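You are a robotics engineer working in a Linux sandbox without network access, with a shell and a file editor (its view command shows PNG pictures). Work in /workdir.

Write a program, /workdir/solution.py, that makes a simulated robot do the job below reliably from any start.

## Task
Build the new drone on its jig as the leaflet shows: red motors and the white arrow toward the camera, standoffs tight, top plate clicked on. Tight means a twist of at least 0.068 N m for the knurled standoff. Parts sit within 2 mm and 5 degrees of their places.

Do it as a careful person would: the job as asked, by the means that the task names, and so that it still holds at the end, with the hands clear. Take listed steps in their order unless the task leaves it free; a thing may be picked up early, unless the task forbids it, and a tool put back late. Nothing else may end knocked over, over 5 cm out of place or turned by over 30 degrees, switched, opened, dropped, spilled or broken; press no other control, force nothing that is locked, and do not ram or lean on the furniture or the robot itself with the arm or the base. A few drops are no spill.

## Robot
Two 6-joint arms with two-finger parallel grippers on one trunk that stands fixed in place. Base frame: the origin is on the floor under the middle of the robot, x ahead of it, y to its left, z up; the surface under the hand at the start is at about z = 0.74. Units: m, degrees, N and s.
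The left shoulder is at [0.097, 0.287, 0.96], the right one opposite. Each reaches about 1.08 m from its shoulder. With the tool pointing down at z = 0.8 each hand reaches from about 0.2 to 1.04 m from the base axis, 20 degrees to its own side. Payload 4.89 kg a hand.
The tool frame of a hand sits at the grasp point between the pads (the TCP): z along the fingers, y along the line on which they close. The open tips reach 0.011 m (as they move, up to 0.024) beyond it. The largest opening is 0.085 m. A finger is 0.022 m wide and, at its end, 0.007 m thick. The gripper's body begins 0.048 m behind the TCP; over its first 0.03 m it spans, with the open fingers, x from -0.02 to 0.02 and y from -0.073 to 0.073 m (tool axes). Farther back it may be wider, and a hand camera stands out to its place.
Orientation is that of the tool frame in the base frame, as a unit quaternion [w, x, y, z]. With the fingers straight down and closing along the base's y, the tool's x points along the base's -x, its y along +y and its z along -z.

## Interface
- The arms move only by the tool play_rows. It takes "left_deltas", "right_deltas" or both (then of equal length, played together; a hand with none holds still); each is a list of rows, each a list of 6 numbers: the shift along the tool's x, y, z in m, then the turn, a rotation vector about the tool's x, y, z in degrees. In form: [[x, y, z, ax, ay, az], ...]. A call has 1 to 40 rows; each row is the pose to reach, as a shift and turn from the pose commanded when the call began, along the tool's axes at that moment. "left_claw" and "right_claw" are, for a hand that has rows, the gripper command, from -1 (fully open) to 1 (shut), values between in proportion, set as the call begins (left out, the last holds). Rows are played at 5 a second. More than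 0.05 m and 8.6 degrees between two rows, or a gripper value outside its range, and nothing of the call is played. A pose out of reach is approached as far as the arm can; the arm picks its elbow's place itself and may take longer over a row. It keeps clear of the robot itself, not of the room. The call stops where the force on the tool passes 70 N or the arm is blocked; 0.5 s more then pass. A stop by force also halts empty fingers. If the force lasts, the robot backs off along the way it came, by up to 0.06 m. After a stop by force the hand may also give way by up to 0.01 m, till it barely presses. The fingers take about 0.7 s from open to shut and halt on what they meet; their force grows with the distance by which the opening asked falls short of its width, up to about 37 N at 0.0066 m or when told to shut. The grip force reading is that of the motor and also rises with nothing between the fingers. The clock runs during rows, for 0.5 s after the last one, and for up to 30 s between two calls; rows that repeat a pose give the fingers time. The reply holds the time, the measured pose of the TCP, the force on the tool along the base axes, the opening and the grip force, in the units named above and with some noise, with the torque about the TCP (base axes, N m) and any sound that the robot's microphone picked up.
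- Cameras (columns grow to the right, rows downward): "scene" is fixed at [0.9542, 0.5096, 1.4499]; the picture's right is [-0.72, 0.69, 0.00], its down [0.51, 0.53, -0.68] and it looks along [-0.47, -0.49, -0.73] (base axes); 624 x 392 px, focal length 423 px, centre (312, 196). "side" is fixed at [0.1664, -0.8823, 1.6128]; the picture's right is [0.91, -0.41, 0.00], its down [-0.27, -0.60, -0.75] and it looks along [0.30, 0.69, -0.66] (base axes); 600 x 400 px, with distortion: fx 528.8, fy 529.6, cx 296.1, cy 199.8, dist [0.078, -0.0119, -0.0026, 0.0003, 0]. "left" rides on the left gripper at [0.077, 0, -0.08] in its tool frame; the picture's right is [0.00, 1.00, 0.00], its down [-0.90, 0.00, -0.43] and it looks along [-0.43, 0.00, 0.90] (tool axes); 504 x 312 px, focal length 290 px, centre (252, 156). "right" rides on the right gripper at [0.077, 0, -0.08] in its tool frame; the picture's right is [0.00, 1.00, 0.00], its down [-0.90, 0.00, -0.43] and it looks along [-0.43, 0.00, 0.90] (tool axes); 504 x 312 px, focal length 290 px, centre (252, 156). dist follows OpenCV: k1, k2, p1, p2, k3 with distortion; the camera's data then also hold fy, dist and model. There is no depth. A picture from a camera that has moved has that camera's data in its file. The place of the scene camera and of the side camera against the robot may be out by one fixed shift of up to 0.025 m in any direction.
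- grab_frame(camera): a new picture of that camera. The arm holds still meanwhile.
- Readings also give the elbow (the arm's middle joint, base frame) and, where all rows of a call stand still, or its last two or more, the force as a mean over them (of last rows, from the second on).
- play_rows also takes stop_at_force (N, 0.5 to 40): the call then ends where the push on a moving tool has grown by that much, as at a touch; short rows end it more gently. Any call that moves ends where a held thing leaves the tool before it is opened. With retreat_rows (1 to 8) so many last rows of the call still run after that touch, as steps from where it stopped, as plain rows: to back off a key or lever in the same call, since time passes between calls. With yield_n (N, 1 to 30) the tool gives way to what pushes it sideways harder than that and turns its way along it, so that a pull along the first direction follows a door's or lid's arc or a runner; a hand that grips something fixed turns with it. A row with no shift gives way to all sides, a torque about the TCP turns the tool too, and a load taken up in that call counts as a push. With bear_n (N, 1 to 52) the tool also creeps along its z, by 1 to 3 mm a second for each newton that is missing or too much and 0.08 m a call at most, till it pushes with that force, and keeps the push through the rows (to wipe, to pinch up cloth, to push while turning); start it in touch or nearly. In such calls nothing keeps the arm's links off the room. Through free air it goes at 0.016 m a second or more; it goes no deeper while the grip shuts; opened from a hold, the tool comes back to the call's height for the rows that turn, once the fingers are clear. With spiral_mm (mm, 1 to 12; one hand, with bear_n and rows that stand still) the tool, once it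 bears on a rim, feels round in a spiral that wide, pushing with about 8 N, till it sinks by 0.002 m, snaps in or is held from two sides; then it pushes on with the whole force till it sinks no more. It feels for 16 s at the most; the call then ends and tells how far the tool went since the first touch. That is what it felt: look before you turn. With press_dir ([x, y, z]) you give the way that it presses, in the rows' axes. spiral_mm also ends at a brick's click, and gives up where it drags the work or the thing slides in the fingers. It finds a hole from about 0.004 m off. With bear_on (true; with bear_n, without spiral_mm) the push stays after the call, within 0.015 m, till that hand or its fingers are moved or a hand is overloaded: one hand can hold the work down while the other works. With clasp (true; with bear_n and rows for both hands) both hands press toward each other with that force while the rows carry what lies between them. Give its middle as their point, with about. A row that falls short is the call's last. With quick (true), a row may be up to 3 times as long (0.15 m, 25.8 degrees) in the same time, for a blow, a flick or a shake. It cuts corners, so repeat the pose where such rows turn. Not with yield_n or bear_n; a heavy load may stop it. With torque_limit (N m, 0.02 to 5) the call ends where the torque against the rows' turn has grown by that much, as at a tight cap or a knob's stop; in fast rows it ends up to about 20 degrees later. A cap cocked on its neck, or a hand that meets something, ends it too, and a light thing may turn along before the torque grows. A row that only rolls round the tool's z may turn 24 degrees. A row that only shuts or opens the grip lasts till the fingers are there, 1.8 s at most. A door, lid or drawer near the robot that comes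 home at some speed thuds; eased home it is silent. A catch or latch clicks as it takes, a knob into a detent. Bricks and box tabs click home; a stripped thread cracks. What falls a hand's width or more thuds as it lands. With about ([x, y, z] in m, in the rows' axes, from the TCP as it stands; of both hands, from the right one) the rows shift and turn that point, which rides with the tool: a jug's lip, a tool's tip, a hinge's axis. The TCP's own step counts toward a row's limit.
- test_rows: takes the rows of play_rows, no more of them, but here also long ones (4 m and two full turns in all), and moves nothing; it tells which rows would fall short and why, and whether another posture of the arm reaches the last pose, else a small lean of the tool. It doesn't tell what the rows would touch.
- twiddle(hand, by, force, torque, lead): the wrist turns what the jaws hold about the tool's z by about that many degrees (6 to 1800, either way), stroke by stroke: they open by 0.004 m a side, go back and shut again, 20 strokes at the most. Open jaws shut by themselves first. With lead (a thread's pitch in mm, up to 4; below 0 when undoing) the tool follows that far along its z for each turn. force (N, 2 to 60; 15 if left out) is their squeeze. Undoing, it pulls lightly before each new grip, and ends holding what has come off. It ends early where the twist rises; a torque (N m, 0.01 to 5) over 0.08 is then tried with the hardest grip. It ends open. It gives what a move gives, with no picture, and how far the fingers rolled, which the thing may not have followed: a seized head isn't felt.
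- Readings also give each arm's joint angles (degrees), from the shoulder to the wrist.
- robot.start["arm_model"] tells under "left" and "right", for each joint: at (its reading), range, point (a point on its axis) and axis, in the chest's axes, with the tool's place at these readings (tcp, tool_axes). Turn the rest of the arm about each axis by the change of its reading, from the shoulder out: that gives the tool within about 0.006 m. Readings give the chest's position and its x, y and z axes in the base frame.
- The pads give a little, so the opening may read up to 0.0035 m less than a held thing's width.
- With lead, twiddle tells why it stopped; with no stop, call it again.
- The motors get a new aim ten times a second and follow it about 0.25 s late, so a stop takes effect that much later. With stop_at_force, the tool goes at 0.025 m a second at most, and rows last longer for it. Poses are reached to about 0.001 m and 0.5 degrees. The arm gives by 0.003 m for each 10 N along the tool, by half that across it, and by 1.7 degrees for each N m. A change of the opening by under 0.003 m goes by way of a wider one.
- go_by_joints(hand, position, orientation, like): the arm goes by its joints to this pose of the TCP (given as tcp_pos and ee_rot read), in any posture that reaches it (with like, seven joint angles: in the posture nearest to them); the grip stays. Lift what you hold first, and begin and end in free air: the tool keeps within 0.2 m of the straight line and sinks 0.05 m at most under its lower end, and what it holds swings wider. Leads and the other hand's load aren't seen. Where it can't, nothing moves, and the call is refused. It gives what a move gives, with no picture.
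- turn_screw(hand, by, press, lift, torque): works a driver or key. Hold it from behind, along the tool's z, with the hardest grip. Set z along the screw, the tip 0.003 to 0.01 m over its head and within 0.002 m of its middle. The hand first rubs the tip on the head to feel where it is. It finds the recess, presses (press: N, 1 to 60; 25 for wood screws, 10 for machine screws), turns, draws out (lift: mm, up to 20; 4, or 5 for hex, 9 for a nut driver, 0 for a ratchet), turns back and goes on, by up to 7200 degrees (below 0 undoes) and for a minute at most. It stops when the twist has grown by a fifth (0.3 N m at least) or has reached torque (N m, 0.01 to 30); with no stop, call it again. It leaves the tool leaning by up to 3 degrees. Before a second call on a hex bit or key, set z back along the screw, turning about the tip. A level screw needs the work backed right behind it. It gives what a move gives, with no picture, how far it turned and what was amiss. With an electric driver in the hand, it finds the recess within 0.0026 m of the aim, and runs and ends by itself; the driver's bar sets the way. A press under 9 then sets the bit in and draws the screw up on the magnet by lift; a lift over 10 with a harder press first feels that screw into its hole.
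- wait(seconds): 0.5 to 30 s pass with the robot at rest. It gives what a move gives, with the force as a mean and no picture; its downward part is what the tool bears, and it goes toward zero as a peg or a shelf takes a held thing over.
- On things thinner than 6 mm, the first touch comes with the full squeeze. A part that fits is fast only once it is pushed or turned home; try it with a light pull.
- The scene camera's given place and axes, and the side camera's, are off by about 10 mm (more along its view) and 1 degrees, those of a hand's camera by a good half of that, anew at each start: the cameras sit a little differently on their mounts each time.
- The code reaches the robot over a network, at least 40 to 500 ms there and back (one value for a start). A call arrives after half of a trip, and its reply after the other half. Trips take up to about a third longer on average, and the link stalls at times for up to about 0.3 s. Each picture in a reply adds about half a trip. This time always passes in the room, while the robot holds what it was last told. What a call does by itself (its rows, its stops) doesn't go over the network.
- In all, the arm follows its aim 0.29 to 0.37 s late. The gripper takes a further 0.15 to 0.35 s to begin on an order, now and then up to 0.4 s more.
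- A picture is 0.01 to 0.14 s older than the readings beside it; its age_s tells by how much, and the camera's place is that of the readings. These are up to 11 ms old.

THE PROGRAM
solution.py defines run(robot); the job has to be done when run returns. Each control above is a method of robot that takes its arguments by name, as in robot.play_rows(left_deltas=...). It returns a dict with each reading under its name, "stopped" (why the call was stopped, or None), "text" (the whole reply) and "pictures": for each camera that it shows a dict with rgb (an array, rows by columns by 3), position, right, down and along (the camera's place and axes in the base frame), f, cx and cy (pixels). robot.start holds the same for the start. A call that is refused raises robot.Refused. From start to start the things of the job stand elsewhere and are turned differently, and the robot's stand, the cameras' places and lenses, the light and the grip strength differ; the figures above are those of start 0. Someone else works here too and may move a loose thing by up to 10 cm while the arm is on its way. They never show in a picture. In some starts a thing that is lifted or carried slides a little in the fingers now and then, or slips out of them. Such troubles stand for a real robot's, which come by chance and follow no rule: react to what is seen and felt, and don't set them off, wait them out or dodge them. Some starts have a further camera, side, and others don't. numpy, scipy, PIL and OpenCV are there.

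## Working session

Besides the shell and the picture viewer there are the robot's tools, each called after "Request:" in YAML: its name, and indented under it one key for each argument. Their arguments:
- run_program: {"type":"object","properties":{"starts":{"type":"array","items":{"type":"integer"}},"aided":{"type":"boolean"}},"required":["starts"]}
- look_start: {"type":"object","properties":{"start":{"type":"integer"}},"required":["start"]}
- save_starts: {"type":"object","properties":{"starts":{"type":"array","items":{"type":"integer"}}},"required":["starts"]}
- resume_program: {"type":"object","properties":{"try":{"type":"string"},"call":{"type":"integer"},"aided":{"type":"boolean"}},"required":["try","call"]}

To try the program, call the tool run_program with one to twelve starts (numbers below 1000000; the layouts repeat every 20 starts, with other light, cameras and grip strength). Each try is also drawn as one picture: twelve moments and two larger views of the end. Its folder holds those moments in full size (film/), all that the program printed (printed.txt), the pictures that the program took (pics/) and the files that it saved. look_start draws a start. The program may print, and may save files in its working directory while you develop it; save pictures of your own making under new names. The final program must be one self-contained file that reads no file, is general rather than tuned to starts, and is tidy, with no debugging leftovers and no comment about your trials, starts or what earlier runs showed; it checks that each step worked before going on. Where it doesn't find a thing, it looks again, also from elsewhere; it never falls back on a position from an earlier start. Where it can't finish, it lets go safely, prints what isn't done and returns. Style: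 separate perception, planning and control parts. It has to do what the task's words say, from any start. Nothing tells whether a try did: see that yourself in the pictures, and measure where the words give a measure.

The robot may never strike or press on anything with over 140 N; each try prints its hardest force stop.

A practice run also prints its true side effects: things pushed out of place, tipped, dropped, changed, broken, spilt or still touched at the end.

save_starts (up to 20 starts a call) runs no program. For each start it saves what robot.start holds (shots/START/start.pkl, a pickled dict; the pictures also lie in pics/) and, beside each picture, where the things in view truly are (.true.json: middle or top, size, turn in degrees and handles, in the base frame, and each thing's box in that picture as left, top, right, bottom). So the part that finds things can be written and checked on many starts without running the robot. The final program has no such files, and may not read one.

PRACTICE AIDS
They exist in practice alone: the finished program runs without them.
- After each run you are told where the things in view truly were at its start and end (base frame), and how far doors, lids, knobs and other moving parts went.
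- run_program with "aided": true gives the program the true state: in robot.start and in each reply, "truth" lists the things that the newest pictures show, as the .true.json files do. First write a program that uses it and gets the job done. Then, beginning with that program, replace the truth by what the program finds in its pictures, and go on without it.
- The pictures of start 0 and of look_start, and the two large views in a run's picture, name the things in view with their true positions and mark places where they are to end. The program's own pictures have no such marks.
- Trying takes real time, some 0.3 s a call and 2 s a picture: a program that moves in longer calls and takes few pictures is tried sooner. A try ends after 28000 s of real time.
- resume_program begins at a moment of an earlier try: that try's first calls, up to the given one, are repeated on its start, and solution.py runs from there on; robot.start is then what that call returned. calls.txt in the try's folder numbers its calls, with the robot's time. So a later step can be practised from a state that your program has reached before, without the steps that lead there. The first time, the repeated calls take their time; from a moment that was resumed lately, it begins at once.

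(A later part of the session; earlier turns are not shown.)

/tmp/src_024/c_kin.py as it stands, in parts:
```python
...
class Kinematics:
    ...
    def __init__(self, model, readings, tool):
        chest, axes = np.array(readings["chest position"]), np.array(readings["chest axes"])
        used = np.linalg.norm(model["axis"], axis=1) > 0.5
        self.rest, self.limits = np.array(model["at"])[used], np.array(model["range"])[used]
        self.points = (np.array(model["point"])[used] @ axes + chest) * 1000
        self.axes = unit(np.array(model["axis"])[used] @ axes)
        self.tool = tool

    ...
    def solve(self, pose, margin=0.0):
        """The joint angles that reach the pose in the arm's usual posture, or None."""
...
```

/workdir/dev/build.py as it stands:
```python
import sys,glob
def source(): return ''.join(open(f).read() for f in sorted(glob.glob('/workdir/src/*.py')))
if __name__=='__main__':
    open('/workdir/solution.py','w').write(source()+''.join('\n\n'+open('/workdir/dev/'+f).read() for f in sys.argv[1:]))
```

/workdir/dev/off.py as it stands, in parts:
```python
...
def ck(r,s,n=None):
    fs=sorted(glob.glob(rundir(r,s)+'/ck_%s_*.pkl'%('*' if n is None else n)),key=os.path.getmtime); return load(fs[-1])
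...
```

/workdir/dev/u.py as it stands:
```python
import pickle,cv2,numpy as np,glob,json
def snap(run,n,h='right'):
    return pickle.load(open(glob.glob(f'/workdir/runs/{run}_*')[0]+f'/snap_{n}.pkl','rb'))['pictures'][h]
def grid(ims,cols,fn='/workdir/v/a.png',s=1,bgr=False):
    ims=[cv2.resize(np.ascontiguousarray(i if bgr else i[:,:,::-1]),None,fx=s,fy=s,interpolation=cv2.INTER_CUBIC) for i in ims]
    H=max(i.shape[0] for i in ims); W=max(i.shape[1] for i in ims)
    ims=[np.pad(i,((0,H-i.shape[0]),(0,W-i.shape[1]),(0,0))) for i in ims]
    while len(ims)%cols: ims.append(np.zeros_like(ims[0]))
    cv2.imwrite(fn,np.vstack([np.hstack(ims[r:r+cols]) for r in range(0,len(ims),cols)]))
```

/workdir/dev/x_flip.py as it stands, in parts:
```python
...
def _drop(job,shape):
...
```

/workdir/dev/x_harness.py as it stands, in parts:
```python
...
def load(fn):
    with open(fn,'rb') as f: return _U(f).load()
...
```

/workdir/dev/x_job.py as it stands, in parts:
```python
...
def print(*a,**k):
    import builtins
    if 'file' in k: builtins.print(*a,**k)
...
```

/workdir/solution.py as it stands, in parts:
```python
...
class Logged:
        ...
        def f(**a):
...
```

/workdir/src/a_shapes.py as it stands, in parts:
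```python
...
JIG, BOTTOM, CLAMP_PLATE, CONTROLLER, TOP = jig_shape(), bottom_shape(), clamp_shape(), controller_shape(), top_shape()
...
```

View /workdir/runs/025_start106/film.png

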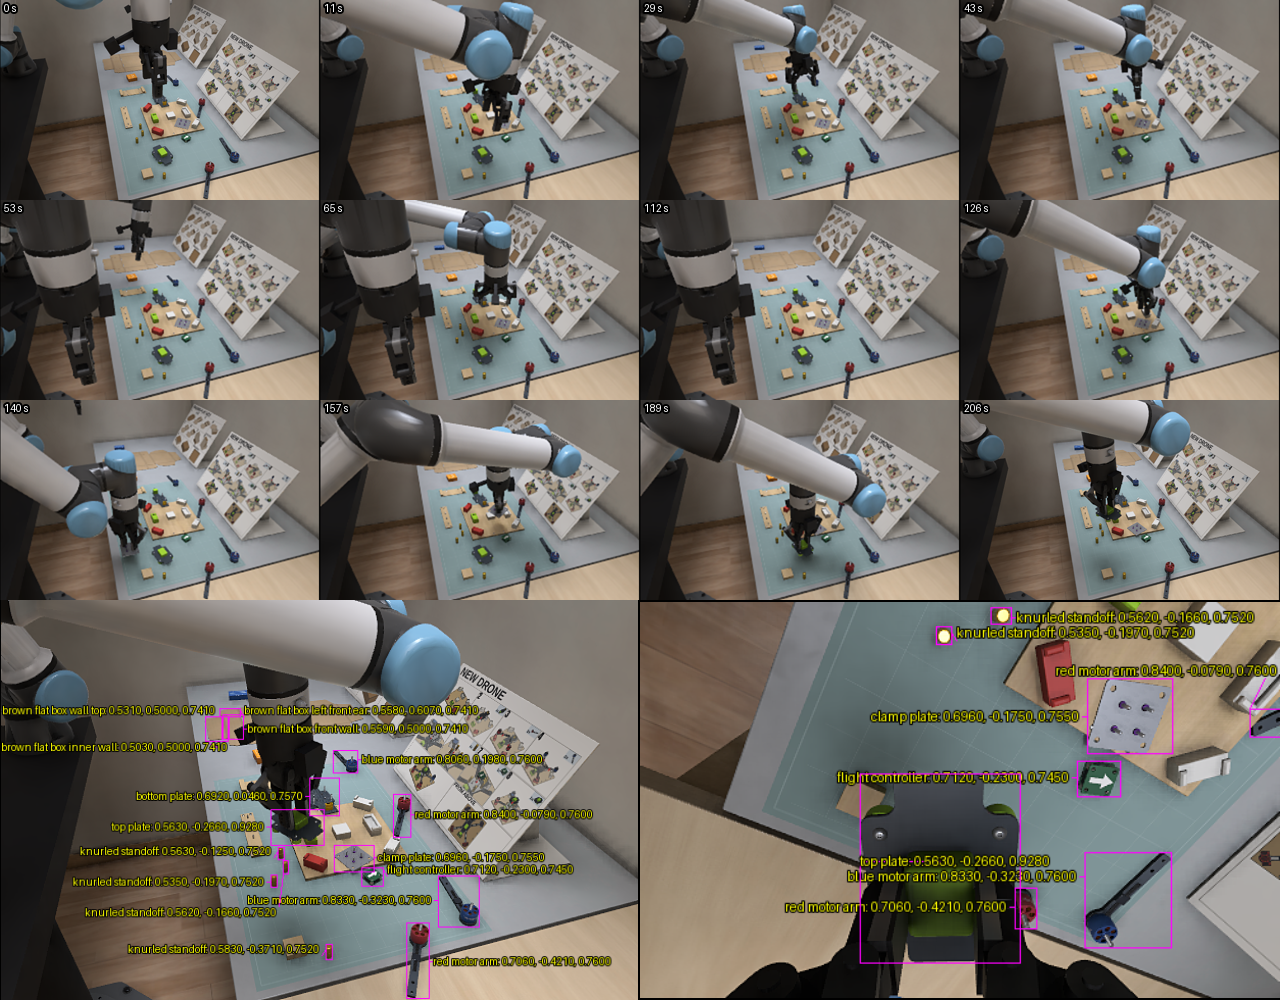

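```bash
cd /workdir/dev; cat > t53.py <<'E'
from off import *
import off
exec(open('x_job.py').read(),off.__dict__)
for s in (104,105,106,107,108,109,110,111):
    exec(open('x_flip.py').read(),off.__dict__); off._RNG=np.random.default_rng(s)
    job=ck(25,s); off.JOB=job
    job.inspect=lambda m:True
    class Done(Exception): pass
    job.take=lambda m:None; job.carry=lambda *a:None
    for h in job.hands.values():
        def tr(w,h=h,**k): print(s,h.side,*[np.round(h.arm.solve(p)) for p in w]); raise Done
        h.travel=tr
    try: print(s,off._drop(job,CLAMP_PLATE))
    except Done: pass
E
python3 t53.py; grep -m3 "^#\|^7[01] " ../runs/025_start104/calls.txt
```

```text
104 right [ 35.  58.  35.  93.  90. 140.] [ 22.  50.  78.  51. -37.  10.] [ 22.  54.  78.  54. -37.  10.]
105 right [ -4.  26.  95. 121.  90.  71.] [-23.  62.  58.  18.  38.  -9.] [-23.  65.  58.  21.  38.  -9.]
106 right [  3.   3. 122. 124.  90. 138.] [-33.  20. 156. 120. -14.  34.] [-33.  33. 155. 133. -14.  34.]
107 right [ 13.  18. 103. 121.  90. 148.] [ -8.  23. 135.  81. -38.  10.] [ -8.  31. 135.  88. -38.  10.]
108 right [ 23.   4. 120. 124.  90.  68.] [  0.  45.  93.  32.  46. -11.] [  0.  49.  93.  36.  46. -11.]
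109 right [  1.  13. 114. 127.  90.  76.] [-23.  47.  90.  35.  38.  -9.] [-23.  51.  89.  39.  38.  -9.]
110 right [ 13.  18. 103. 121.  90.  58.] [ -4.  61.  60.  15.  50. -10.] [ -4.  64.  60.  19.  50. -10.]
111 right [ 18.  12. 111. 123.  90. 153.] [ -3.  23. 145.  96. -43.  13.] [ -3.  32. 145. 105. -43.  13.]
70 135.0 s play_rows
71 137.9 s play_rows
```

```bash
cd /workdir; python3 - <<'E'
p='src/c_kin.py'; s=open(p).read()
s=s.replace('''        self.points = (np''','''        # Farther from its middle, the wrist would stretch out and might flip into another posture.
        self.limits[-2] = np.sign(self.rest[-2]) * 90 + np.array([-75, 75])
        self.points = (np''')
open(p,'w').write(s)
E
cd dev; sed -i 's/    job.inspect=lambda m:True/    job.inspect=lambda m:True\n    for h in job.hands.values(): h.arm.limits[-2]=(15,165)/' t53.py; python3 t53.py; cd ..; python3 - <<'E'
import pickle,glob,numpy as np
print({tuple(np.round([pickle.load(open(f,'rb'))['arm_model'][s]['at'][5] for s in('left','right')])) for f in glob.glob('/workdir/shots/*/start.pkl')})
E
python3 dev/build.py x_harness.py x_job.py x_flip.py; python3 -m pyflakes solution.py 2>&1 | grep -i undefined
```

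```text
104 right [ 24.   1. 124. 124.  90.  69.] [ -0.  40. 100.  39.  46.  -8.] [ -0.  44. 100.  44.  46.  -8.]
105 right [ -4.  26.  95. 121.  90.  71.] [-23.  62.  58.  18.  38.  -9.] [-23.  65.  58.  21.  38.  -9.]
106 right [  3.   5. 120. 124.  90.  78.] [-23.  40. 100.  37.  39. -11.] [-23.  45. 100.  41.  39. -11.]
107 right [ 12.  13. 109. 122.  90. -63.] [ 30.  63.  53.  15. 135.   7.] [ 30.  66.  53.  18. 135.   7.]
108 right [ 23.   4. 120. 124.  90.  68.] [  0.  45.  93.  32.  46. -11.] [  0.  49.  93.  36.  46. -11.]
109 right [  1.  13. 114. 127.  90.  76.] [-23.  47.  90.  35.  38.  -9.] [-23.  51.  89.  39.  38.  -9.]
110 right [ 13.  18. 103. 121.  90.  58.] [ -4.  61.  60.  15.  50. -10.] [ -4.  64.  60.  19.  50. -10.]
111 right [ 18.  10. 109. 119.  90.  63.] [-2. 49. 77. 24. 47. -8.] [-2. 52. 78. 28. 47. -8.]
{(np.float64(90.0), np.float64(90.0))}
```

```bash
cd /workdir; cat > dev/lint.py <<'E'
# undefined and unused global names, unused methods, long lines of solution.py
import dis,builtins,ast,re,sys,types
src=open('/workdir/solution.py').read(); code=compile(src,'s','exec')
def walk(c):
    yield c
    for k in c.co_consts:
        if isinstance(k,types.CodeType): yield from walk(k)
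I=[(c,i) for c in walk(code) for i in dis.get_instructions(c)]
stored={i.argval for c,i in I if i.opname=='STORE_GLOBAL' or (i.opname=='STORE_NAME' and c is code)}
loaded={i.argval for c,i in I if i.opname in('LOAD_GLOBAL',) or (i.opname=='LOAD_NAME')}
print('undefined',loaded-stored-set(dir(builtins))-{'__name__'})
if len(sys.argv)>1:
    print('unused',stored-loaded)
    attrs={n.attr for n in ast.walk(ast.parse(src)) if isinstance(n,ast.Attribute) and isinstance(n.ctx,ast.Load)}
    print('unused methods',[f.name for n in ast.parse(src).body if isinstance(n,ast.ClassDef) for f in n.body if isinstance(f,ast.FunctionDef) and f.name not in attrs and f.name[:2]!='__'])
    print('unused attributes',{n.attr for n in ast.walk(ast.parse(src)) if isinstance(n,ast.Attribute) and isinstance(n.ctx,ast.Store)}-attrs)
    L=src.split('\n'); print(len(L),'lines; over 120:',sum(len(l)>120 for l in L),'over 130:',sum(len(l)>130 for l in L),'max',max(map(len,L)))
E
python3 dev/lint.py
```

```text
undefined set()
```

Request:
run_program:
  starts: [112,113,114,115,116,117]

```text
start 112: the program ran to its end; ended at 1391 s after 543 calls; force stops 0; side effects: none; picture: runs/026_start112/film.png
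truly, at the start (base frame, m): bottom plate middle [0.474, 0.156, 0.76], turned -109.0 degrees; red motor arm middle [0.524, -0.169, 0.76], turned 162.0 degrees; red motor arm middle [0.73, 0.307, 0.76], turned 162.0 degrees; blue motor arm middle [0.661, 0.097, 0.76], turned -151.0 degrees; blue motor arm middle [0.709, -0.265, 0.76], turned 52.0 degrees; clamp plate middle [0.505, -0.281, 0.759], turned -29.0 degrees; flight controller middle [0.475, -0.082, 0.745], turned -167.0 degrees; knurled standoff middle [0.657, 0.246, 0.752], turned -179.0 degrees; knurled standoff middle [0.415, -0.284, 0.752], turned -175.0 degrees; knurled standoff middle [0.683, -0.061, 0.76], turned -81.0 degrees; knurled standoff middle [0.762, 0.11, 0.752], turned -101.0 degrees; top plate middle [0.611, -0.293, 0.751], turned 174.0 degrees; camera box middle [0.556, 0.325, 0.75], turned -85.0 degrees; brown flat box right side middle [0.605, 0.443, 0.741], turned to -0.0 degrees (shut 90.0, open 0.0); brown flat box right back ear middle [0.7, 0.443, 0.741], turned to 0.0 degrees (shut 90.0, open 0.0); brown flat box right front ear middle [0.508, 0.443, 0.741], turned to -0.0 degrees (shut 90.0, open 0.0)
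truly, at the end (base frame, m): bottom plate middle [0.474, 0.156, 0.76], turned -109.0 degrees; red motor arm middle [0.524, -0.168, 0.76], turned 162.0 degrees; red motor arm middle [0.73, 0.307, 0.76], turned 162.0 degrees; blue motor arm middle [0.661, 0.097, 0.76], turned -151.0 degrees; blue motor arm middle [0.709, -0.265, 0.76], turned 52.0 degrees; clamp plate middle [0.458, -0.191, 0.747], turned -109.0 degrees; flight controller middle [0.536, -0.217, 0.745], turned -2.0 degrees; knurled standoff middle [0.657, 0.246, 0.752], turned -179.0 degrees; knurled standoff middle [0.415, -0.284, 0.752], turned -176.0 degrees; knurled standoff middle [0.683, -0.061, 0.76], turned -81.0 degrees; knurled standoff middle [0.762, 0.11, 0.752], turned -101.0 degrees; top plate middle [0.539, -0.276, 0.754], turned -92.0 degrees; brown flat box inner wall middle [0.453, 0.55, 0.741], turned to -0.0 degrees (shut 90.0, open 0.0); brown flat box wall top middle [0.481, 0.55, 0.741], turned to -0.0 degrees (shut 90.0, open 0.0); brown flat box front wall middle [0.509, 0.55, 0.741], turned to -0.0 degrees (shut 90.0, open 0.0); brown flat box right front ear middle [0.508, 0.443, 0.741], turned to -0.0 degrees (shut 90.0, open 0.0)
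truly, parts that move: brown flat box right side turns from 90 (shut) to 0 (open) degrees: -0 at the start, -0 to -0 on the way, -0 at the end; brown flat box right back ear turns from 90 (shut) to 0 (open) degrees: 0 at the start, 0 to 0 on the way, 0 at the end; brown flat box right front ear turns from 90 (shut) to 0 (open) degrees: -0 at the start, -0 to -0 on the way, -0 at the end; brown flat box inner wall turns from 90 (shut) to 0 (open) degrees: -0 at the start, -0 to -0 on the way, -0 at the end; brown flat box wall top turns from 90 (shut) to 0 (open) degrees: -0 at the start, -0 to -0 on the way, -0 at the end; brown flat box front wall turns from 90 (shut) to 0 (open) degrees: -0 at the start, -0 to -0 on the way, -0 at the end; brown flat box right lid wing turns from 90 (shut) to 0 (open) degrees: 0 at the start, 0 to 0 on the way, 0 at the end

start 113: the program ran to its end; ended at 408 s after 148 calls; force stops 0; side effects: none; picture: runs/026_start113/film.png
truly, at the start (base frame, m): bottom plate middle [0.795, 0.254, 0.752], turned 95.0 degrees; red motor arm middle [0.534, -0.209, 0.76], turned -155.0 degrees; red motor arm middle [0.829, 0.004, 0.76], turned 81.0 degrees; blue motor arm middle [0.487, 0.165, 0.76], turned -78.0 degrees; blue motor arm middle [0.822, -0.243, 0.76], turned 89.0 degrees; clamp plate middle [0.522, -0.112, 0.747], turned 108.0 degrees; flight controller middle [0.659, -0.316, 0.745], turned 35.0 degrees; knurled standoff middle [0.802, 0.142, 0.752], turned -64.0 degrees; knurled standoff middle [0.671, 0.154, 0.752], turned 177.0 degrees; knurled standoff middle [0.557, 0.134, 0.752], turned -143.0 degrees; knurled standoff middle [0.843, -0.162, 0.752], turned -150.0 degrees; top plate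 middle [0.738, -0.231, 0.751], turned -110.0 degrees; camera box middle [0.606, 0.325, 0.75], turned -85.0 degrees; brown flat box right front ear middle [0.558, 0.443, 0.741], turned to -0.0 degrees (shut 90.0, open 0.0); brown flat box right side middle [0.655, 0.443, 0.741], turned to -0.0 degrees (shut 90.0, open 0.0); brown flat box right back ear middle [0.75, 0.443, 0.741], turned to 0.0 degrees (shut 90.0, open 0.0)
truly, at the end (base frame, m): bottom plate middle [0.795, 0.254, 0.752], turned 95.0 degrees; red motor arm middle [0.534, -0.208, 0.76], turned -154.0 degrees; red motor arm middle [0.829, 0.004, 0.76], turned 81.0 degrees; blue motor arm middle [0.487, 0.165, 0.76], turned -78.0 degrees; blue motor arm middle [0.822, -0.243, 0.76], turned 89.0 degrees; clamp plate middle [0.475, -0.09, 0.747], turned 90.0 degrees; flight controller middle [0.671, -0.168, 0.754], turned -176.0 degrees; knurled standoff middle [0.802, 0.142, 0.752], turned -64.0 degrees; knurled standoff middle [0.671, 0.154, 0.752], turned 177.0 degrees; knurled standoff middle [0.557, 0.134, 0.752], turned -143.0 degrees; knurled standoff middle [0.843, -0.162, 0.752], turned -150.0 degrees; top plate middle [0.566, -0.219, 0.751], turned 19.0 degrees; drone leaflet middle [1.001, -0.134, 0.873], turned -89.0 degrees; brown flat box inner wall middle [0.503, 0.55, 0.741], turned to -0.0 degrees (shut 90.0, open 0.0); brown flat box wall top middle [0.531, 0.55, 0.741], turned to -0.0 degrees (shut 90.0, open 0.0); brown flat box front wall middle [0.559, 0.55, 0.741], turned to -0.0 degrees (shut 90.0, open 0.0)
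truly, parts that move: brown flat box right front ear turns from 90 (shut) to 0 (open) degrees: -0 at the start, -0 to -0 on the way, -0 at the end; brown flat box right side turns from 90 (shut) to 0 (open) degrees: -0 at the start, -0 to -0 on the way, -0 at the end; brown flat box right back ear turns from 90 (shut) to 0 (open) degrees: 0 at the start, 0 to 0 on the way, 0 at the end; brown flat box inner wall turns from 90 (shut) to 0 (open) degrees: -0 at the start, -0 to -0 on the way, -0 at the end; brown flat box wall top turns from 90 (shut) to 0 (open) degrees: -0 at the start, -0 to -0 on the way, -0 at the end; brown flat box front wall turns from 90 (shut) to 0 (open) degrees: -0 at the start, -0 to -0 on the way, -0 at the end; brown flat box right lid wing turns from 90 (shut) to 0 (open) degrees: 0 at the start, 0 to 0 on the way, 0 at the end

start 114: the program ran to its end; ended at 231 s after 119 calls; force stops 0; side effects: none; picture: runs/026_start114/film.png
truly, at the start (base frame, m): bottom plate middle [0.5, 0.315, 0.762], turned 116.0 degrees; red motor arm middle [0.657, -0.113, 0.76], turned 82.0 degrees; red motor arm middle [0.731, 0.38, 0.76], turned -172.0 degrees; blue motor arm middle [0.694, 0.244, 0.76], turned 138.0 degrees; blue motor arm middle [0.479, -0.069, 0.76], turned -119.0 degrees; clamp plate middle [0.576, -0.138, 0.747], turned -172.0 degrees; flight controller middle [0.588, -0.073, 0.745], turned 35.0 degrees; knurled standoff middle [0.783, 0.073, 0.752], turned 72.0 degrees; knurled standoff middle [0.547, 0.168, 0.745], turned -2.0 degrees; knurled standoff middle [0.514, 0.039, 0.752], turned 32.0 degrees; knurled standoff middle [0.778, -0.002, 0.752], turned -25.0 degrees; top plate middle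 [0.751, -0.16, 0.751], turned 12.0 degrees; camera box middle [0.556, 0.425, 0.75], turned -85.0 degrees; brown flat box right back ear middle [0.7, 0.543, 0.741], turned to 0.0 degrees (shut 90.0, open 0.0); brown flat box right side middle [0.605, 0.543, 0.741], turned to -0.0 degrees (shut 90.0, open 0.0); brown flat box right lid wing middle [0.796, 0.553, 0.741], turned to 0.0 degrees (shut 90.0, open 0.0)
truly, at the end (base frame, m): bottom plate middle [0.5, 0.315, 0.762], turned 116.0 degrees; red motor arm middle [0.657, -0.113, 0.76], turned 82.0 degrees; red motor arm middle [0.731, 0.38, 0.76], turned -172.0 degrees; blue motor arm middle [0.694, 0.244, 0.76], turned 138.0 degrees; blue motor arm middle [0.479, -0.069, 0.76], turned -119.0 degrees; clamp plate middle [0.57, -0.153, 0.747], turned 149.0 degrees; flight controller middle [0.588, -0.073, 0.745], turned 35.0 degrees; knurled standoff middle [0.783, 0.073, 0.752], turned 72.0 degrees; knurled standoff middle [0.547, 0.168, 0.745], turned -2.0 degrees; knurled standoff middle [0.514, 0.039, 0.752], turned 32.0 degrees; knurled standoff middle [0.778, -0.002, 0.752], turned -25.0 degrees; top plate middle [0.752, -0.16, 0.751], turned 11.0 degrees; brown flat box right front ear middle [0.508, 0.543, 0.741], turned to -0.0 degrees (shut 90.0, open 0.0); brown flat box inner wall middle [0.453, 0.65, 0.741], turned to -0.0 degrees (shut 90.0, open 0.0); brown flat box wall top middle [0.481, 0.65, 0.741], turned to -0.0 degrees (shut 90.0, open 0.0); camera box middle [0.556, 0.425, 0.75], turned -85.0 degrees
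truly, parts that move: brown flat box right back ear turns from 90 (shut) to 0 (open) degrees: 0 at the start, 0 to 0 on the way, 0 at the end; brown flat box right side turns from 90 (shut) to 0 (open) degrees: -0 at the start, -0 to -0 on the way, -0 at the end; brown flat box right lid wing turns from 90 (shut) to 0 (open) degrees: 0 at the start, 0 to 0 on the way, 0 at the end; brown flat box right front ear turns from 90 (shut) to 0 (open) degrees: -0 at the start, -0 to -0 on the way, -0 at the end; brown flat box inner wall turns from 90 (shut) to 0 (open) degrees: -0 at the start, -0 to -0 on the way, -0 at the end; brown flat box wall top turns from 90 (shut) to 0 (open) degrees: -0 at the start, -0 to -0 on the way, -0 at the end; brown flat box front wall turns from 90 (shut) to 0 (open) degrees: -0 at the start, -0 to -0 on the way, -0 at the end

start 115: the program ran to its end; ended at 361 s after 207 calls; force stops 0; side effects: none; picture: runs/026_start115/film.png
truly, at the start (base frame, m): bottom plate middle [0.434, 0.122, 0.755], turned -172.0 degrees; red motor arm middle [0.676, -0.259, 0.76], turned -90.0 degrees; red motor arm middle [0.824, 0.239, 0.76], turned 173.0 degrees; blue motor arm middle [0.708, 0.126, 0.76], turned 50.0 degrees; blue motor arm middle [0.764, -0.265, 0.76], turned -65.0 degrees; clamp plate middle [0.477, -0.029, 0.76], turned -82.0 degrees; flight controller middle [0.436, -0.156, 0.745], turned 52.0 degrees; knurled standoff middle [0.582, -0.088, 0.76], turned 74.0 degrees; knurled standoff middle [0.531, -0.17, 0.752], turned 77.0 degrees; knurled standoff middle [0.786, -0.097, 0.752], turned 123.0 degrees; knurled standoff middle [0.48, -0.135, 0.752], turned 142.0 degrees; top plate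 middle [0.6, -0.204, 0.751], turned 177.0 degrees; brown flat box right back ear middle [0.7, 0.444, 0.741], turned to 0.0 degrees (shut 90.0, open 0.0); brown flat box right lid wing middle [0.796, 0.453, 0.741], turned to 0.0 degrees (shut 90.0, open 0.0); brown flat box right side middle [0.605, 0.443, 0.741], turned to -0.0 degrees (shut 90.0, open 0.0); camera box middle [0.556, 0.325, 0.75], turned -85.0 degrees
truly, at the end (base frame, m): bottom plate middle [0.639, 0.134, 0.752], turned -44.0 degrees; red motor arm middle [0.676, -0.259, 0.76], turned -90.0 degrees; red motor arm middle [0.824, 0.239, 0.76], turned 173.0 degrees; blue motor arm middle [0.708, 0.126, 0.76], turned 50.0 degrees; blue motor arm middle [0.764, -0.265, 0.76], turned -65.0 degrees; clamp plate middle [0.446, -0.2, 0.753], turned -91.0 degrees; flight controller middle [0.435, -0.153, 0.745], turned 50.0 degrees; knurled standoff middle [0.582, -0.088, 0.76], turned 74.0 degrees; knurled standoff middle [0.523, -0.148, 0.745], turned 22.0 degrees; knurled standoff middle [0.786, -0.097, 0.752], turned 123.0 degrees; knurled standoff middle [0.473, -0.118, 0.745], turned -139.0 degrees; top plate middle [0.501, -0.133, 0.754], turned 49.0 degrees; brown flat box inner wall middle [0.453, 0.55, 0.741], turned to -0.0 degrees (shut 90.0, open 0.0); brown flat box wall top middle [0.48, 0.55, 0.741], turned to -0.0 degrees (shut 90.0, open 0.0); brown flat box front wall middle [0.509, 0.55, 0.741], turned to -0.0 degrees (shut 90.0, open 0.0); brown flat box right front ear middle [0.508, 0.443, 0.741], turned to -0.0 degrees (shut 90.0, open 0.0)
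truly, parts that move: brown flat box right back ear turns from 90 (shut) to 0 (open) degrees: 0 at the start, 0 to 0 on the way, 0 at the end; brown flat box right lid wing turns from 90 (shut) to 0 (open) degrees: 0 at the start, 0 to 0 on the way, 0 at the end; brown flat box right side turns from 90 (shut) to 0 (open) degrees: -0 at the start, -0 to -0 on the way, -0 at the end; brown flat box inner wall turns from 90 (shut) to 0 (open) degrees: -0 at the start, -0 to -0 on the way, -0 at the end; brown flat box wall top turns from 90 (shut) to 0 (open) degrees: -0 at the start, -0 to -0 on the way, -0 at the end; brown flat box front wall turns from 90 (shut) to 0 (open) degrees: -0 at the start, -0 to -0 on the way, -0 at the end; brown flat box right front ear turns from 90 (shut) to 0 (open) degrees: -0 at the start, -0 to -0 on the way, -0 at the end

start 116: the program ran to its end; ended at 164 s after 77 calls; force stops 0; side effects: none; picture: runs/026_start116/film.png
truly, at the start (base frame, m): bottom plate middle [0.494, 0.194, 0.76], turned 171.0 degrees; red motor arm middle [0.598, -0.073, 0.76], turned 2.0 degrees; red motor arm middle [0.762, 0.263, 0.76], turned 94.0 degrees; blue motor arm middle [0.415, 0.016, 0.76], turned -93.0 degrees; blue motor arm middle [0.79, -0.099, 0.76], turned 94.0 degrees; clamp plate middle [0.493, 0.018, 0.751], turned 143.0 degrees; flight controller middle [0.541, -0.184, 0.745], turned -1.0 degrees; knurled standoff middle [0.734, 0.015, 0.76], turned -69.0 degrees; knurled standoff middle [0.621, 0.366, 0.752], turned 47.0 degrees; knurled standoff middle [0.605, 0.237, 0.752], turned 49.0 degrees; knurled standoff middle [0.768, 0.004, 0.752], turned 94.0 degrees; top plate middle [0.686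, -0.183, 0.751], turned 175.0 degrees; camera box middle [0.556, 0.425, 0.75], turned -85.0 degrees; brown flat box right side middle [0.605, 0.543, 0.741], turned to -0.0 degrees (shut 90.0, open 0.0); brown flat box right front ear middle [0.508, 0.543, 0.741], turned to -0.0 degrees (shut 90.0, open 0.0); brown flat box right back ear middle [0.7, 0.543, 0.741], turned to 0.0 degrees (shut 90.0, open 0.0)
truly, at the end (base frame, m): bottom plate middle [0.494, 0.194, 0.76], turned 171.0 degrees; red motor arm middle [0.598, -0.073, 0.76], turned 2.0 degrees; red motor arm middle [0.762, 0.263, 0.76], turned 94.0 degrees; blue motor arm middle [0.415, 0.016, 0.76], turned -93.0 degrees; blue motor arm middle [0.79, -0.099, 0.76], turned 94.0 degrees; clamp plate middle [0.415, -0.146, 0.747], turned -179.0 degrees; flight controller middle [0.541, -0.184, 0.745], turned -1.0 degrees; knurled standoff middle [0.734, 0.015, 0.76], turned -69.0 degrees; knurled standoff middle [0.621, 0.366, 0.752], turned 47.0 degrees; knurled standoff middle [0.605, 0.237, 0.752], turned 49.0 degrees; knurled standoff middle [0.768, 0.004, 0.752], turned 94.0 degrees; top plate middle [0.686, -0.183, 0.751], turned 175.0 degrees; timer cover middle [0.716, -0.55, 0.777], turned -90.0 degrees
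truly, parts that move: brown flat box right side turns from 90 (shut) to 0 (open) degrees: -0 at the start, -0 to -0 on the way, -0 at the end; brown flat box right front ear turns from 90 (shut) to 0 (open) degrees: -0 at the start, -0 to -0 on the way, -0 at the end; brown flat box right back ear turns from 90 (shut) to 0 (open) degrees: 0 at the start, 0 to 0 on the way, 0 at the end; brown flat box inner wall turns from 90 (shut) to 0 (open) degrees: -0 at the start, -0 to -0 on the way, -0 at the end; brown flat box wall top turns from 90 (shut) to 0 (open) degrees: -0 at the start, -0 to -0 on the way, -0 at the end; brown flat box right lid wing turns from 90 (shut) to 0 (open) degrees: 0 at the start, 0 to 0 on the way, 0 at the end

start 117: the program ran to its end; ended at 167 s after 75 calls; force stops 0; side effects: none; picture: runs/026_start117/film.png
truly, at the start (base frame, m): bottom plate middle [0.381, 0.271, 0.765], turned 64.0 degrees; red motor arm middle [0.348, -0.236, 0.76], turned 68.0 degrees; red motor arm middle [0.541, 0.261, 0.76], turned 69.0 degrees; blue motor arm middle [0.705, 0.335, 0.76], turned -122.0 degrees; blue motor arm middle [0.697, -0.086, 0.76], turned -100.0 degrees; clamp plate middle [0.338, -0.122, 0.747], turned 75.0 degrees; flight controller middle [0.454, -0.137, 0.745], turned 80.0 degrees; knurled standoff middle [0.542, -0.134, 0.752], turned 49.0 degrees; knurled standoff middle [0.333, 0.073, 0.752], turned 6.0 degrees; knurled standoff middle [0.483, 0.038, 0.76], turned -45.0 degrees; knurled standoff middle [0.444, 0.15, 0.752], turned 21.0 degrees; top plate middle [0.539, -0.227, 0.751], turned -143.0 degrees; camera box middle [0.456, 0.375, 0.75], turned -85.0 degrees; brown flat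 box right side middle [0.505, 0.493, 0.741], turned to -0.0 degrees (shut 90.0, open 0.0); brown flat box right back ear middle [0.6, 0.494, 0.741], turned to 0.0 degrees (shut 90.0, open 0.0); brown flat box right front ear middle [0.408, 0.493, 0.741], turned to -0.0 degrees (shut 90.0, open 0.0)
truly, at the end (base frame, m): bottom plate middle [0.381, 0.271, 0.765], turned 64.0 degrees; red motor arm middle [0.348, -0.236, 0.76], turned 68.0 degrees; red motor arm middle [0.541, 0.261, 0.76], turned 69.0 degrees; blue motor arm middle [0.705, 0.335, 0.76], turned -122.0 degrees; blue motor arm middle [0.697, -0.086, 0.76], turned -100.0 degrees; clamp plate middle [0.612, -0.187, 0.747], turned -1.0 degrees; flight controller middle [0.454, -0.137, 0.745], turned 80.0 degrees; knurled standoff middle [0.542, -0.134, 0.752], turned 49.0 degrees; knurled standoff middle [0.333, 0.073, 0.752], turned 6.0 degrees; knurled standoff middle [0.483, 0.038, 0.76], turned -45.0 degrees; knurled standoff middle [0.444, 0.15, 0.752], turned 21.0 degrees; top plate middle [0.539, -0.227, 0.751], turned -143.0 degrees; drone leaflet middle [0.872, -0.032, 0.873], turned -83.0 degrees; brown flat box right front ear middle [0.408, 0.493, 0.741], turned to -0.0 degrees (shut 90.0, open 0.0); brown flat box front wall middle [0.409, 0.6, 0.741], turned to -0.0 degrees (shut 90.0, open 0.0); brown flat box wall top middle [0.38, 0.6, 0.741], turned to -0.0 degrees (shut 90.0, open 0.0)
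truly, parts that move: brown flat box right side turns from 90 (shut) to 0 (open) degrees: -0 at the start, -0 to -0 on the way, -0 at the end; brown flat box right back ear turns from 90 (shut) to 0 (open) degrees: 0 at the start, 0 to 0 on the way, 0 at the end; brown flat box right front ear turns from 90 (shut) to 0 (open) degrees: -0 at the start, -0 to -0 on the way, -0 at the end; brown flat box front wall turns from 90 (shut) to 0 (open) degrees: -0 at the start, -0 to -0 on the way, -0 at the end; brown flat box wall top turns from 90 (shut) to 0 (open) degrees: -0 at the start, -0 to -0 on the way, -0 at the end; brown flat box inner wall turns from 90 (shut) to 0 (open) degrees: -0 at the start, -0 to -0 on the way, -0 at the end; brown flat box right lid wing turns from 90 (shut) to 0 (open) degrees: 0 at the start, 0 to 0 on the way, 0 at the end
```

```bash
cd /workdir; for s in 112 113 114 115 116 117; do echo "== $s"; awk '/CHECKPOINT/{f=1} f' runs/026_start$s/log.txt | grep -E '^(FORCED|OUTCOME|TROUBLE|found|SEARCH|NOWAY|[A-Za-z]*Error|END)' | cut -c1-130 | uniq | head -24; done; tail -12 runs/026_start116/log.txt | cut -c1-160
```

```text
== 112
FORCED DROP clamp plate [-177.12 -157.02  175.03][ 58.4   43.02 109.54]
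SEARCH clamp plate [ 491.00250439 -230.01774733  739.91132865]
found clamp plate [-190.98 -146.61   -0.18][83.92  0.49  0.42] 0.77
OUTCOME clamp plate upright 1 16s
FORCED DROP flight controller [-133.26 -181.31  142.18][147.42  79.95 177.64]
SEARCH flight controller [ 536.00891957 -244.99848805  739.91132865]
found flight controller [-164.47 -153.2    14.02][   3.6     7.56 -179.45] 0.79
TROUBLE the left hand stopped on its way: out of reach
NOWAY [-110.15 -184.79   13.95][-107.98  -89.24   15.73]
SEARCH flight controller [ 536.07032504 -229.34289373  753.9291051 ]
SEARCH flight controller None
OUTCOME flight controller FAILED
FORCED DROP top plate [ -68.44 -210.44  150.88][118.93  80.9  179.07]
SEARCH top plate [ 596.02817198 -289.97280672  739.91132865]
found top plate [-199.14 -246.36   26.43][ 128.82   -8.66 -172.12] 0.64
TROUBLE the right hand stopped on its way: stopped in row 8 (right hand): the held thing left the tool; the commanded pose is now 
SEARCH top plate [ 450.2 -280.   861.5]
found top plate [-229.85 -141.58   24.66][ 164.79    4.83 -179.46] 0.72
TROUBLE the right hand stopped on its way: stopped in row 4 (right hand): the held thing left the tool; the commanded pose is now 
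SEARCH top plate [ 415.4 -191.9  805. ]
found top plate [-228.24 -140.13   25.71][ 156.06    3.38 -178.62] 0.72
SEARCH top plate [ 569.77499221 -274.9792274   751.61132865]
found top plate [-108.08 -225.77    2.55][-1.56  5.29  0.06] 0.70
OUTCOME top plate upright 8 290s
== 113
FORCED DROP clamp plate [-205.38  -54.41  146.1 ][ 54.73  44.28 104.12]
SEARCH clamp plate [ 511.01993863 -125.1662179   739.77343374]
found clamp plate [-221.43  -39.76   -0.68][0.29 1.17 0.05] 0.84
OUTCOME clamp plate upright 1 18s
FORCED DROP flight controller [ -77.05 -201.46  140.07][30.16 -0.28 97.92]
SEARCH flight controller [ 631.16306976 -275.05160092  739.77343374]
found flight controller [ 113.45 -188.4     2.68][60.39 13.17 22.16] 0.48
OUTCOME flight controller upright, no grip 1 97s
FORCED DROP top plate [   7.05 -181.22  124.69][ -64.24  -82.59 -175.97]
TROUBLE a pose is out of the arm's reach
OUTCOME top plate trouble in the drop
TROUBLE a pose is out of the arm's reach
OUTCOME bottom plate trouble in the drop
TROUBLE a pose is out of the arm's reach
END crash
== 114
FORCED DROP clamp plate [ -70.79 -224.08  127.88][22.05 44.01 99.74]
SEARCH clamp plate [ 581.1344082  -205.0583774   739.71673297]
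found clamp plate [ -76.31 -202.79   -0.39][59.11  0.51  0.06] 0.74
OUTCOME clamp plate upright 1 16s
OUTCOME flight controller not dropped
TROUBLE the right hand stopped on its way: out of reach
OUTCOME top plate trouble in the drop
OUTCOME bottom plate not dropped
END
== 115
FORCED DROP clamp plate [-100.7  -234.23  173.74][ 56.64  44.33 106.27]
SEARCH clamp plate [ 566.16365529 -304.77142157  740.04529203]
found clamp plate [-201.21 -134.45   14.64][  92.58   -0.31 -179.43] 0.75
SEARCH clamp plate [ 446.12538457 -222.54511213  747.44529203]
found clamp plate [-199.91 -147.99    5.55][ 89.07 -11.71   1.28] 0.86
OUTCOME clamp plate upright 4 104s
OUTCOME flight controller not dropped
FORCED DROP top plate [ -84.08 -179.74  124.05][119.47  82.31 179.34]
SEARCH top plate [ 581.14068152 -259.76377017  740.04529203]
found top plate [-144.84  -82.81    2.51][138.58   0.43  -0.12] 0.76
OUTCOME top plate upright, no grip 1 6s
FORCED DROP bottom plate [-54.34 179.96 201.97][  28.59  -82.88 -178.96]
SEARCH bottom plate [565.68944411 115.0785237  740.04529203]
found bottom plate [ -5.78 184.52  -1.18][46.31  0.56  0.53] 0.74
OUTCOME bottom plate upright 1 18s
END
== 116
FORCED DROP clamp plate [-222.96 -187.09  170.84][145.52  44.04 104.63]
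TROUBLE a pose is out of the arm's reach
OUTCOME clamp plate trouble in the drop
TROUBLE a pose is out of the arm's reach
OUTCOME flight controller trouble in the drop
TROUBLE a pose is out of the arm's reach
OUTCOME top plate trouble in the drop
TROUBLE the hand cannot get a close look
OUTCOME bottom plate trouble in the drop
TROUBLE a pose is out of the arm's reach
END crash
== 117
FORCED DROP clamp plate [  79.17 -200.64  119.87][ 51.68  44.23 100.33]
TROUBLE a pose is out of the arm's reach
OUTCOME clamp plate trouble in the drop
TROUBLE a pose is out of the arm's reach
OUTCOME flight controller trouble in the drop
TROUBLE a pose is out of the arm's reach
OUTCOME top plate trouble in the drop
TROUBLE a pose is out of the arm's reach
OUTCOME bottom plate trouble in the drop
TROUBLE a pose is out of the arm's reach
END crash
    self.use(side)
    ~~~~~~~~^^^^^^
  File "solution.py", line 1562, in use
    hand.travel([hand.risen(1000 - hand.pose[2, 3]), PARKS[hand.side]])
    ~~~~~~~~~~~^^^^^^^^^^^^^^^^^^^^^^^^^^^^^^^^^^^^^^^^^^^^^^^^^^^^^^^^
  File "solution.py", line 1465, in travel
    poses = self.arm.path([self.pose] + list(waypoints), step)
  File "solution.py", line 1092, in path
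    raise Trouble("a pose is out of the arm's reach")
<run_path>.Trouble: a pose is out of the arm's reach

END crash
```

```bash
cd /workdir; cp src/c_kin.py /tmp/c_kin_newton.py; python3 - <<'E'
import pickle,numpy as np
np.set_printoptions(suppress=True,precision=4)
s=pickle.load(open('/workdir/shots/3/start.pkl','rb'))
for side in('left','right'):
    m=s['arm_model'][side]; print(np.c_[m['at'],m['point'],m['axis']]); print(m['tcp'],s[side+'_tcp_pos'])
E
```

```text
[[ -5.08     0.06     0.42     0.       0.       0.      -1.    ]
 [ -2.62     0.0722   0.2825   0.      -0.0885   0.9961   0.    ]
 [  0.       0.0722   0.2825   0.       0.       0.       0.    ]
 [113.89     0.0412   0.4113   0.4246  -0.0885   0.9961   0.    ]
 [111.27     0.4051   0.4436   0.2824   0.0885  -0.9961   0.    ]
 [ 90.       0.4164   0.3171   0.2824   0.9961   0.0885   0.    ]
 [ -5.08     0.516    0.326    0.1824   0.       0.       1.    ]]
[0.516, 0.326, 0.0404] [0.516, 0.3261, 1.0003]
[[ 18.86     0.06    -0.42     0.       0.       0.       1.    ]
 [ 25.99     0.0154  -0.2894   0.      -0.3233   0.9463   0.    ]
 [  0.       0.0154  -0.2894   0.       0.       0.       0.    ]
 [ 79.57     0.234   -0.3532   0.382   -0.3233   0.9463   0.    ]
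 [105.57     0.5913  -0.2311   0.2768   0.3233  -0.9463   0.    ]
 [ 90.       0.5503  -0.1109   0.2768  -0.9463  -0.3233  -0.0001]
 [ 18.86     0.6449  -0.0786   0.1768   0.       0.0001  -1.    ]]
[0.6449, -0.0786, 0.0348] [0.6449, -0.0787, 0.9948]
```

```bash
cd /workdir; awk '/FORCED DROP flight/{f=1} /OUTCOME flight/{f=0} f' runs/026_start112/log.txt | grep -v grab_frame | cut -c1-190 | grep -v "'claw': -1.0" | head -60
```

```text
FORCED DROP flight controller [-133.26 -181.31  142.18][147.42  79.95 177.64]
  #109 237s r rows15  [ 537.2 -245.2  917.1] F [0.3, 0.5, 0.8] w57.8 g0   
  #110 239s r wait {'seconds': 0.5} [ 537.1 -244.9  917.1] F [-0.8, 0.3, -0.5] w57.8 g0   
CHECKPOINT 110 drop
SEARCH flight controller [ 536.00891957 -244.99848805  739.91132865]
found flight controller [-164.47 -153.2    14.02][   3.6     7.56 -179.45] 0.79
  #117 264s r rows10  [ 398.6 -519.7 1051.7] F [-0.9, 0.0, 0.3] w85.0 g0   
TROUBLE the left hand stopped on its way: out of reach
RECOVER
  #122 275s l rows4  [ 408.  -209.3  849.2] F [0.3, 0.7, 0.0] w85.1 g0   
TROUBLE the left hand stopped on its way: out of reach
RECOVER
  #126 281s l rows4  [ 408.4 -209.5  850.4] F [0.2, 0.1, -0.6] w85.1 g0   
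TROUBLE the left hand stopped on its way: out of reach
RECOVER
  #130 288s l rows4  [ 410.3 -212.3  850.3] F [-1.6, 1.0, 0.0] w85.1 g0   
  #131 296s l rows25  [ 399.   457.5 1044.4] F [0.2, 0.8, 1.0] w85.1 g0   
  #132 298s l rows2  [ 397.9  521.5 1048.9] F [-0.2, 0.0, -0.3] w85.1 g0   
measure flight controller [-164.47 -153.2    14.02][   3.6     7.56 -179.45] -> True [-164.19 -152.95   12.8 ][   3.54    9.17 -178.33] [0.87, 0.86, 0.83]
TAKE right flight controller [-164.19 -152.95   12.8 ][   3.54    9.17 -178.33] grip [ -0.  -12.  -17.9][-90.  -0.   0.] to [-110.  -195.    10.9][ 29.98   0.   180.  ]
  #139 311s r rows2 {'claw': 0.13} [ 492.7 -191.9  820.8] F [0.0, -0.4, -0.2] w37.5 g0   
  #140 313s r rows3  [ 487.3 -193.2  792.2] F [-0.3, 0.1, -0.8] w37.5 g0   
  #141 314s r rows1  [ 486.8 -191.8  791. ] F [-1.1, 0.2, 0.5] w37.5 g0   
  #142 316s r rows7 {'stop_at_force': 4} [ 484.6 -191.6  769.8] F [0.6, -0.1, -0.4] w37.5 g0   
  #143 318s r rows1  [ 484.8 -191.7  771.1] F [0.6, -0.1, -0.1] w37.5 g0   
  #144 319s r rows1  [ 484.7 -191.7  771. ] F [-0.6, 0.3, -0.7] w37.5 g0   
  #145 320s r rows1  [ 483.9 -190.9  770. ] F [-0.8, -0.7, -0.4] w37.5 g0   
  #146 322s r rows2 {'claw': 1.0} [ 484.  -190.9  770.4] F [-0.5, -0.8, 1.3] w27.9 g31   
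load flight controller [-12.4   -0.14  17.6 ][90.06 -0.13  0.09] pin [-0.7 -0.1 -0.  -0.  -0.  -0.5] 0.86 free [-0.6 -0.  -0.  -0.  -0.4 -0.5]
  #148 324s r rows4  [ 483.6 -190.8  805.2] F [-0.4, 0.0, -0.1] w27.9 g31   
  #149 327s r rows7  [ 529.2 -233.4  811.8] F [0.1, 0.1, 0.7] w27.9 g31   
follow flight controller  pin [-0.7  0.  -0.  -0.  -0.  -0.4] 0.76 free [-0.5 -0.   1.  -0.1 -2.6 -0.4] 0.78 
  #151 329s r rows3  [ 529.  -233.4  784.3] F [-1.4, -0.1, 0.6] w27.9 g30   
  #152 333s r rows15 {'stop_at_force': 2.5} [ 529.6 -234.   767.8] F [1.0, -0.2, -0.4] w27.9 g31 stopped in row 14 (right): TOUCH  
  #153 335s r rows2 {'claw': 0.13} [ 529.7 -234.   767.8] F [0.5, -0.7, 0.2] w37.3 g0   
  #154 337s r rows4  [ 529.7 -234.2  807.2] F [0.4, 0.8, 0.1] w37.3 g0   
measure flight controller [-110.  -195.    10.9][ 29.98   0.   180.  ] -> True [-109.83 -195.27   10.2 ][  30.82    0.25 -179.79] [0.91, 0.92, 0.81]
TAKE right flight controller [-109.83 -195.27   10.2 ][  30.82    0.25 -179.79] grip [ 14.04   0.   -14.68][180.  49.   0.] to [-105.3  -192.29   14.91][-150.02  -84.    180.  ]
  #161 351s r rows3 {'claw': 0.13} [ 580.5 -218.3  798.1] F [-0.3, 0.6, -0.2] w36.9 g0   
  #162 352s r rows3  [ 561.6 -229.4  778.4] F [0.6, -0.6, -0.2] w36.9 g0   
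  #163 355s r rows7 {'stop_at_force': 4} [ 548.9 -239.3  764.7] F [0.3, 0.4, -0.1] w36.9 g0   
  #164 356s r rows1  [ 548.2 -238.4  764.8] F [0.3, 0.9, 0.5] w36.9 g0   
  #165 358s r rows2 {'claw': 1.0} [ 548.3 -238.5  764.9] F [0.2, -0.6, -0.6] w27.9 g31   
load flight controller [-2.13  0.31 20.16][-179.99   48.95   -0.14] pin [ 0.3 -0.4 -0.  -0.   0.   0.2] 0.81 free [-1.1 -0.5  1.2 -0.   7.   0.3]
  #167 360s r rows4  [ 548.4 -237.1  800.1] F [0.1, -0.7, 0.0] w27.9 g31   
  #168 366s r rows22  [ 551.6 -237.   829.4] F [0.0, -0.4, 0.1] w27.9 g30   
  #169 368s r rows4  [ 552.1 -236.1  813.8] F [-0.2, 0.2, 0.2] w27.9 g31   
follow flight controller SLID pin [  0.   -0.8   1.8  -0.1 -16.5  -0.1] 0.74 free [ -1.6  -0.6   2.5  -0.  -10.    0.1] 0.86 
  #171 377s r rows3  [ 549.3 -238.8  789.9] F [0.0, 0.3, 0.3] w27.9 g31   
  #172 380s r rows15 {'stop_at_force': 2.5} [ 549.2 -238.8  776.3] F [0.8, 1.2, 0.3] w27.9 g31 stopped in row 11 (right): TOUCH  
  #173 382s r rows2 {'claw': 0.13} [ 548.4 -239.4  776.5] F [-0.7, 0.2, 0.2] w36.8 g0   
  #174 384s r rows5  [ 548.9 -238.6  815.3] F [-0.2, 0.2, -0.1] w36.8 g0   
measure flight controller [-105.3  -192.29   14.91][-150.02  -84.    180.  ] -> True [-105.44 -193.38   15.13][-151.47  -75.31 -177.9 ] [0.57, 0.6, 0.81]
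TAKE right flight controller [-105.44 -193.38   15.13][-151.47  -75.31 -177.9 ] grip [ 14.04   0.   -14.68][180.  49.   0.] to [-110.   -185.42   14.91][ 89.98 -84.   180.  ]
  #181 396s r rows3 {'claw': 0.13} [ 567.8 -226.3  816.9] F [-0.9, -0.1, 1.0] w36.8 g0   
  #182 398s r rows3  [ 558.7 -233.6  791.1] F [-0.6, -0.1, -0.4] w36.8 g0   
  #183 399s r rows1  [ 558.1 -232.6  791.2] F [-0.3, -0.1, 0.4] w36.8 g0   
  #184 402s r rows8 {'stop_at_force': 4} [ 549.  -238.5  771.9] F [0.4, 0.6, 0.3] w36.8 g0   
  #185 403s r rows1  [ 549.1 -237.2  772. ] F [-0.2, -0.4, 0.6] w36.8 g0   
  #186 404s r rows1  [ 550.  -238.3  771.8] F [-0.3, 0.0, -0.4] w36.8 g0   
```

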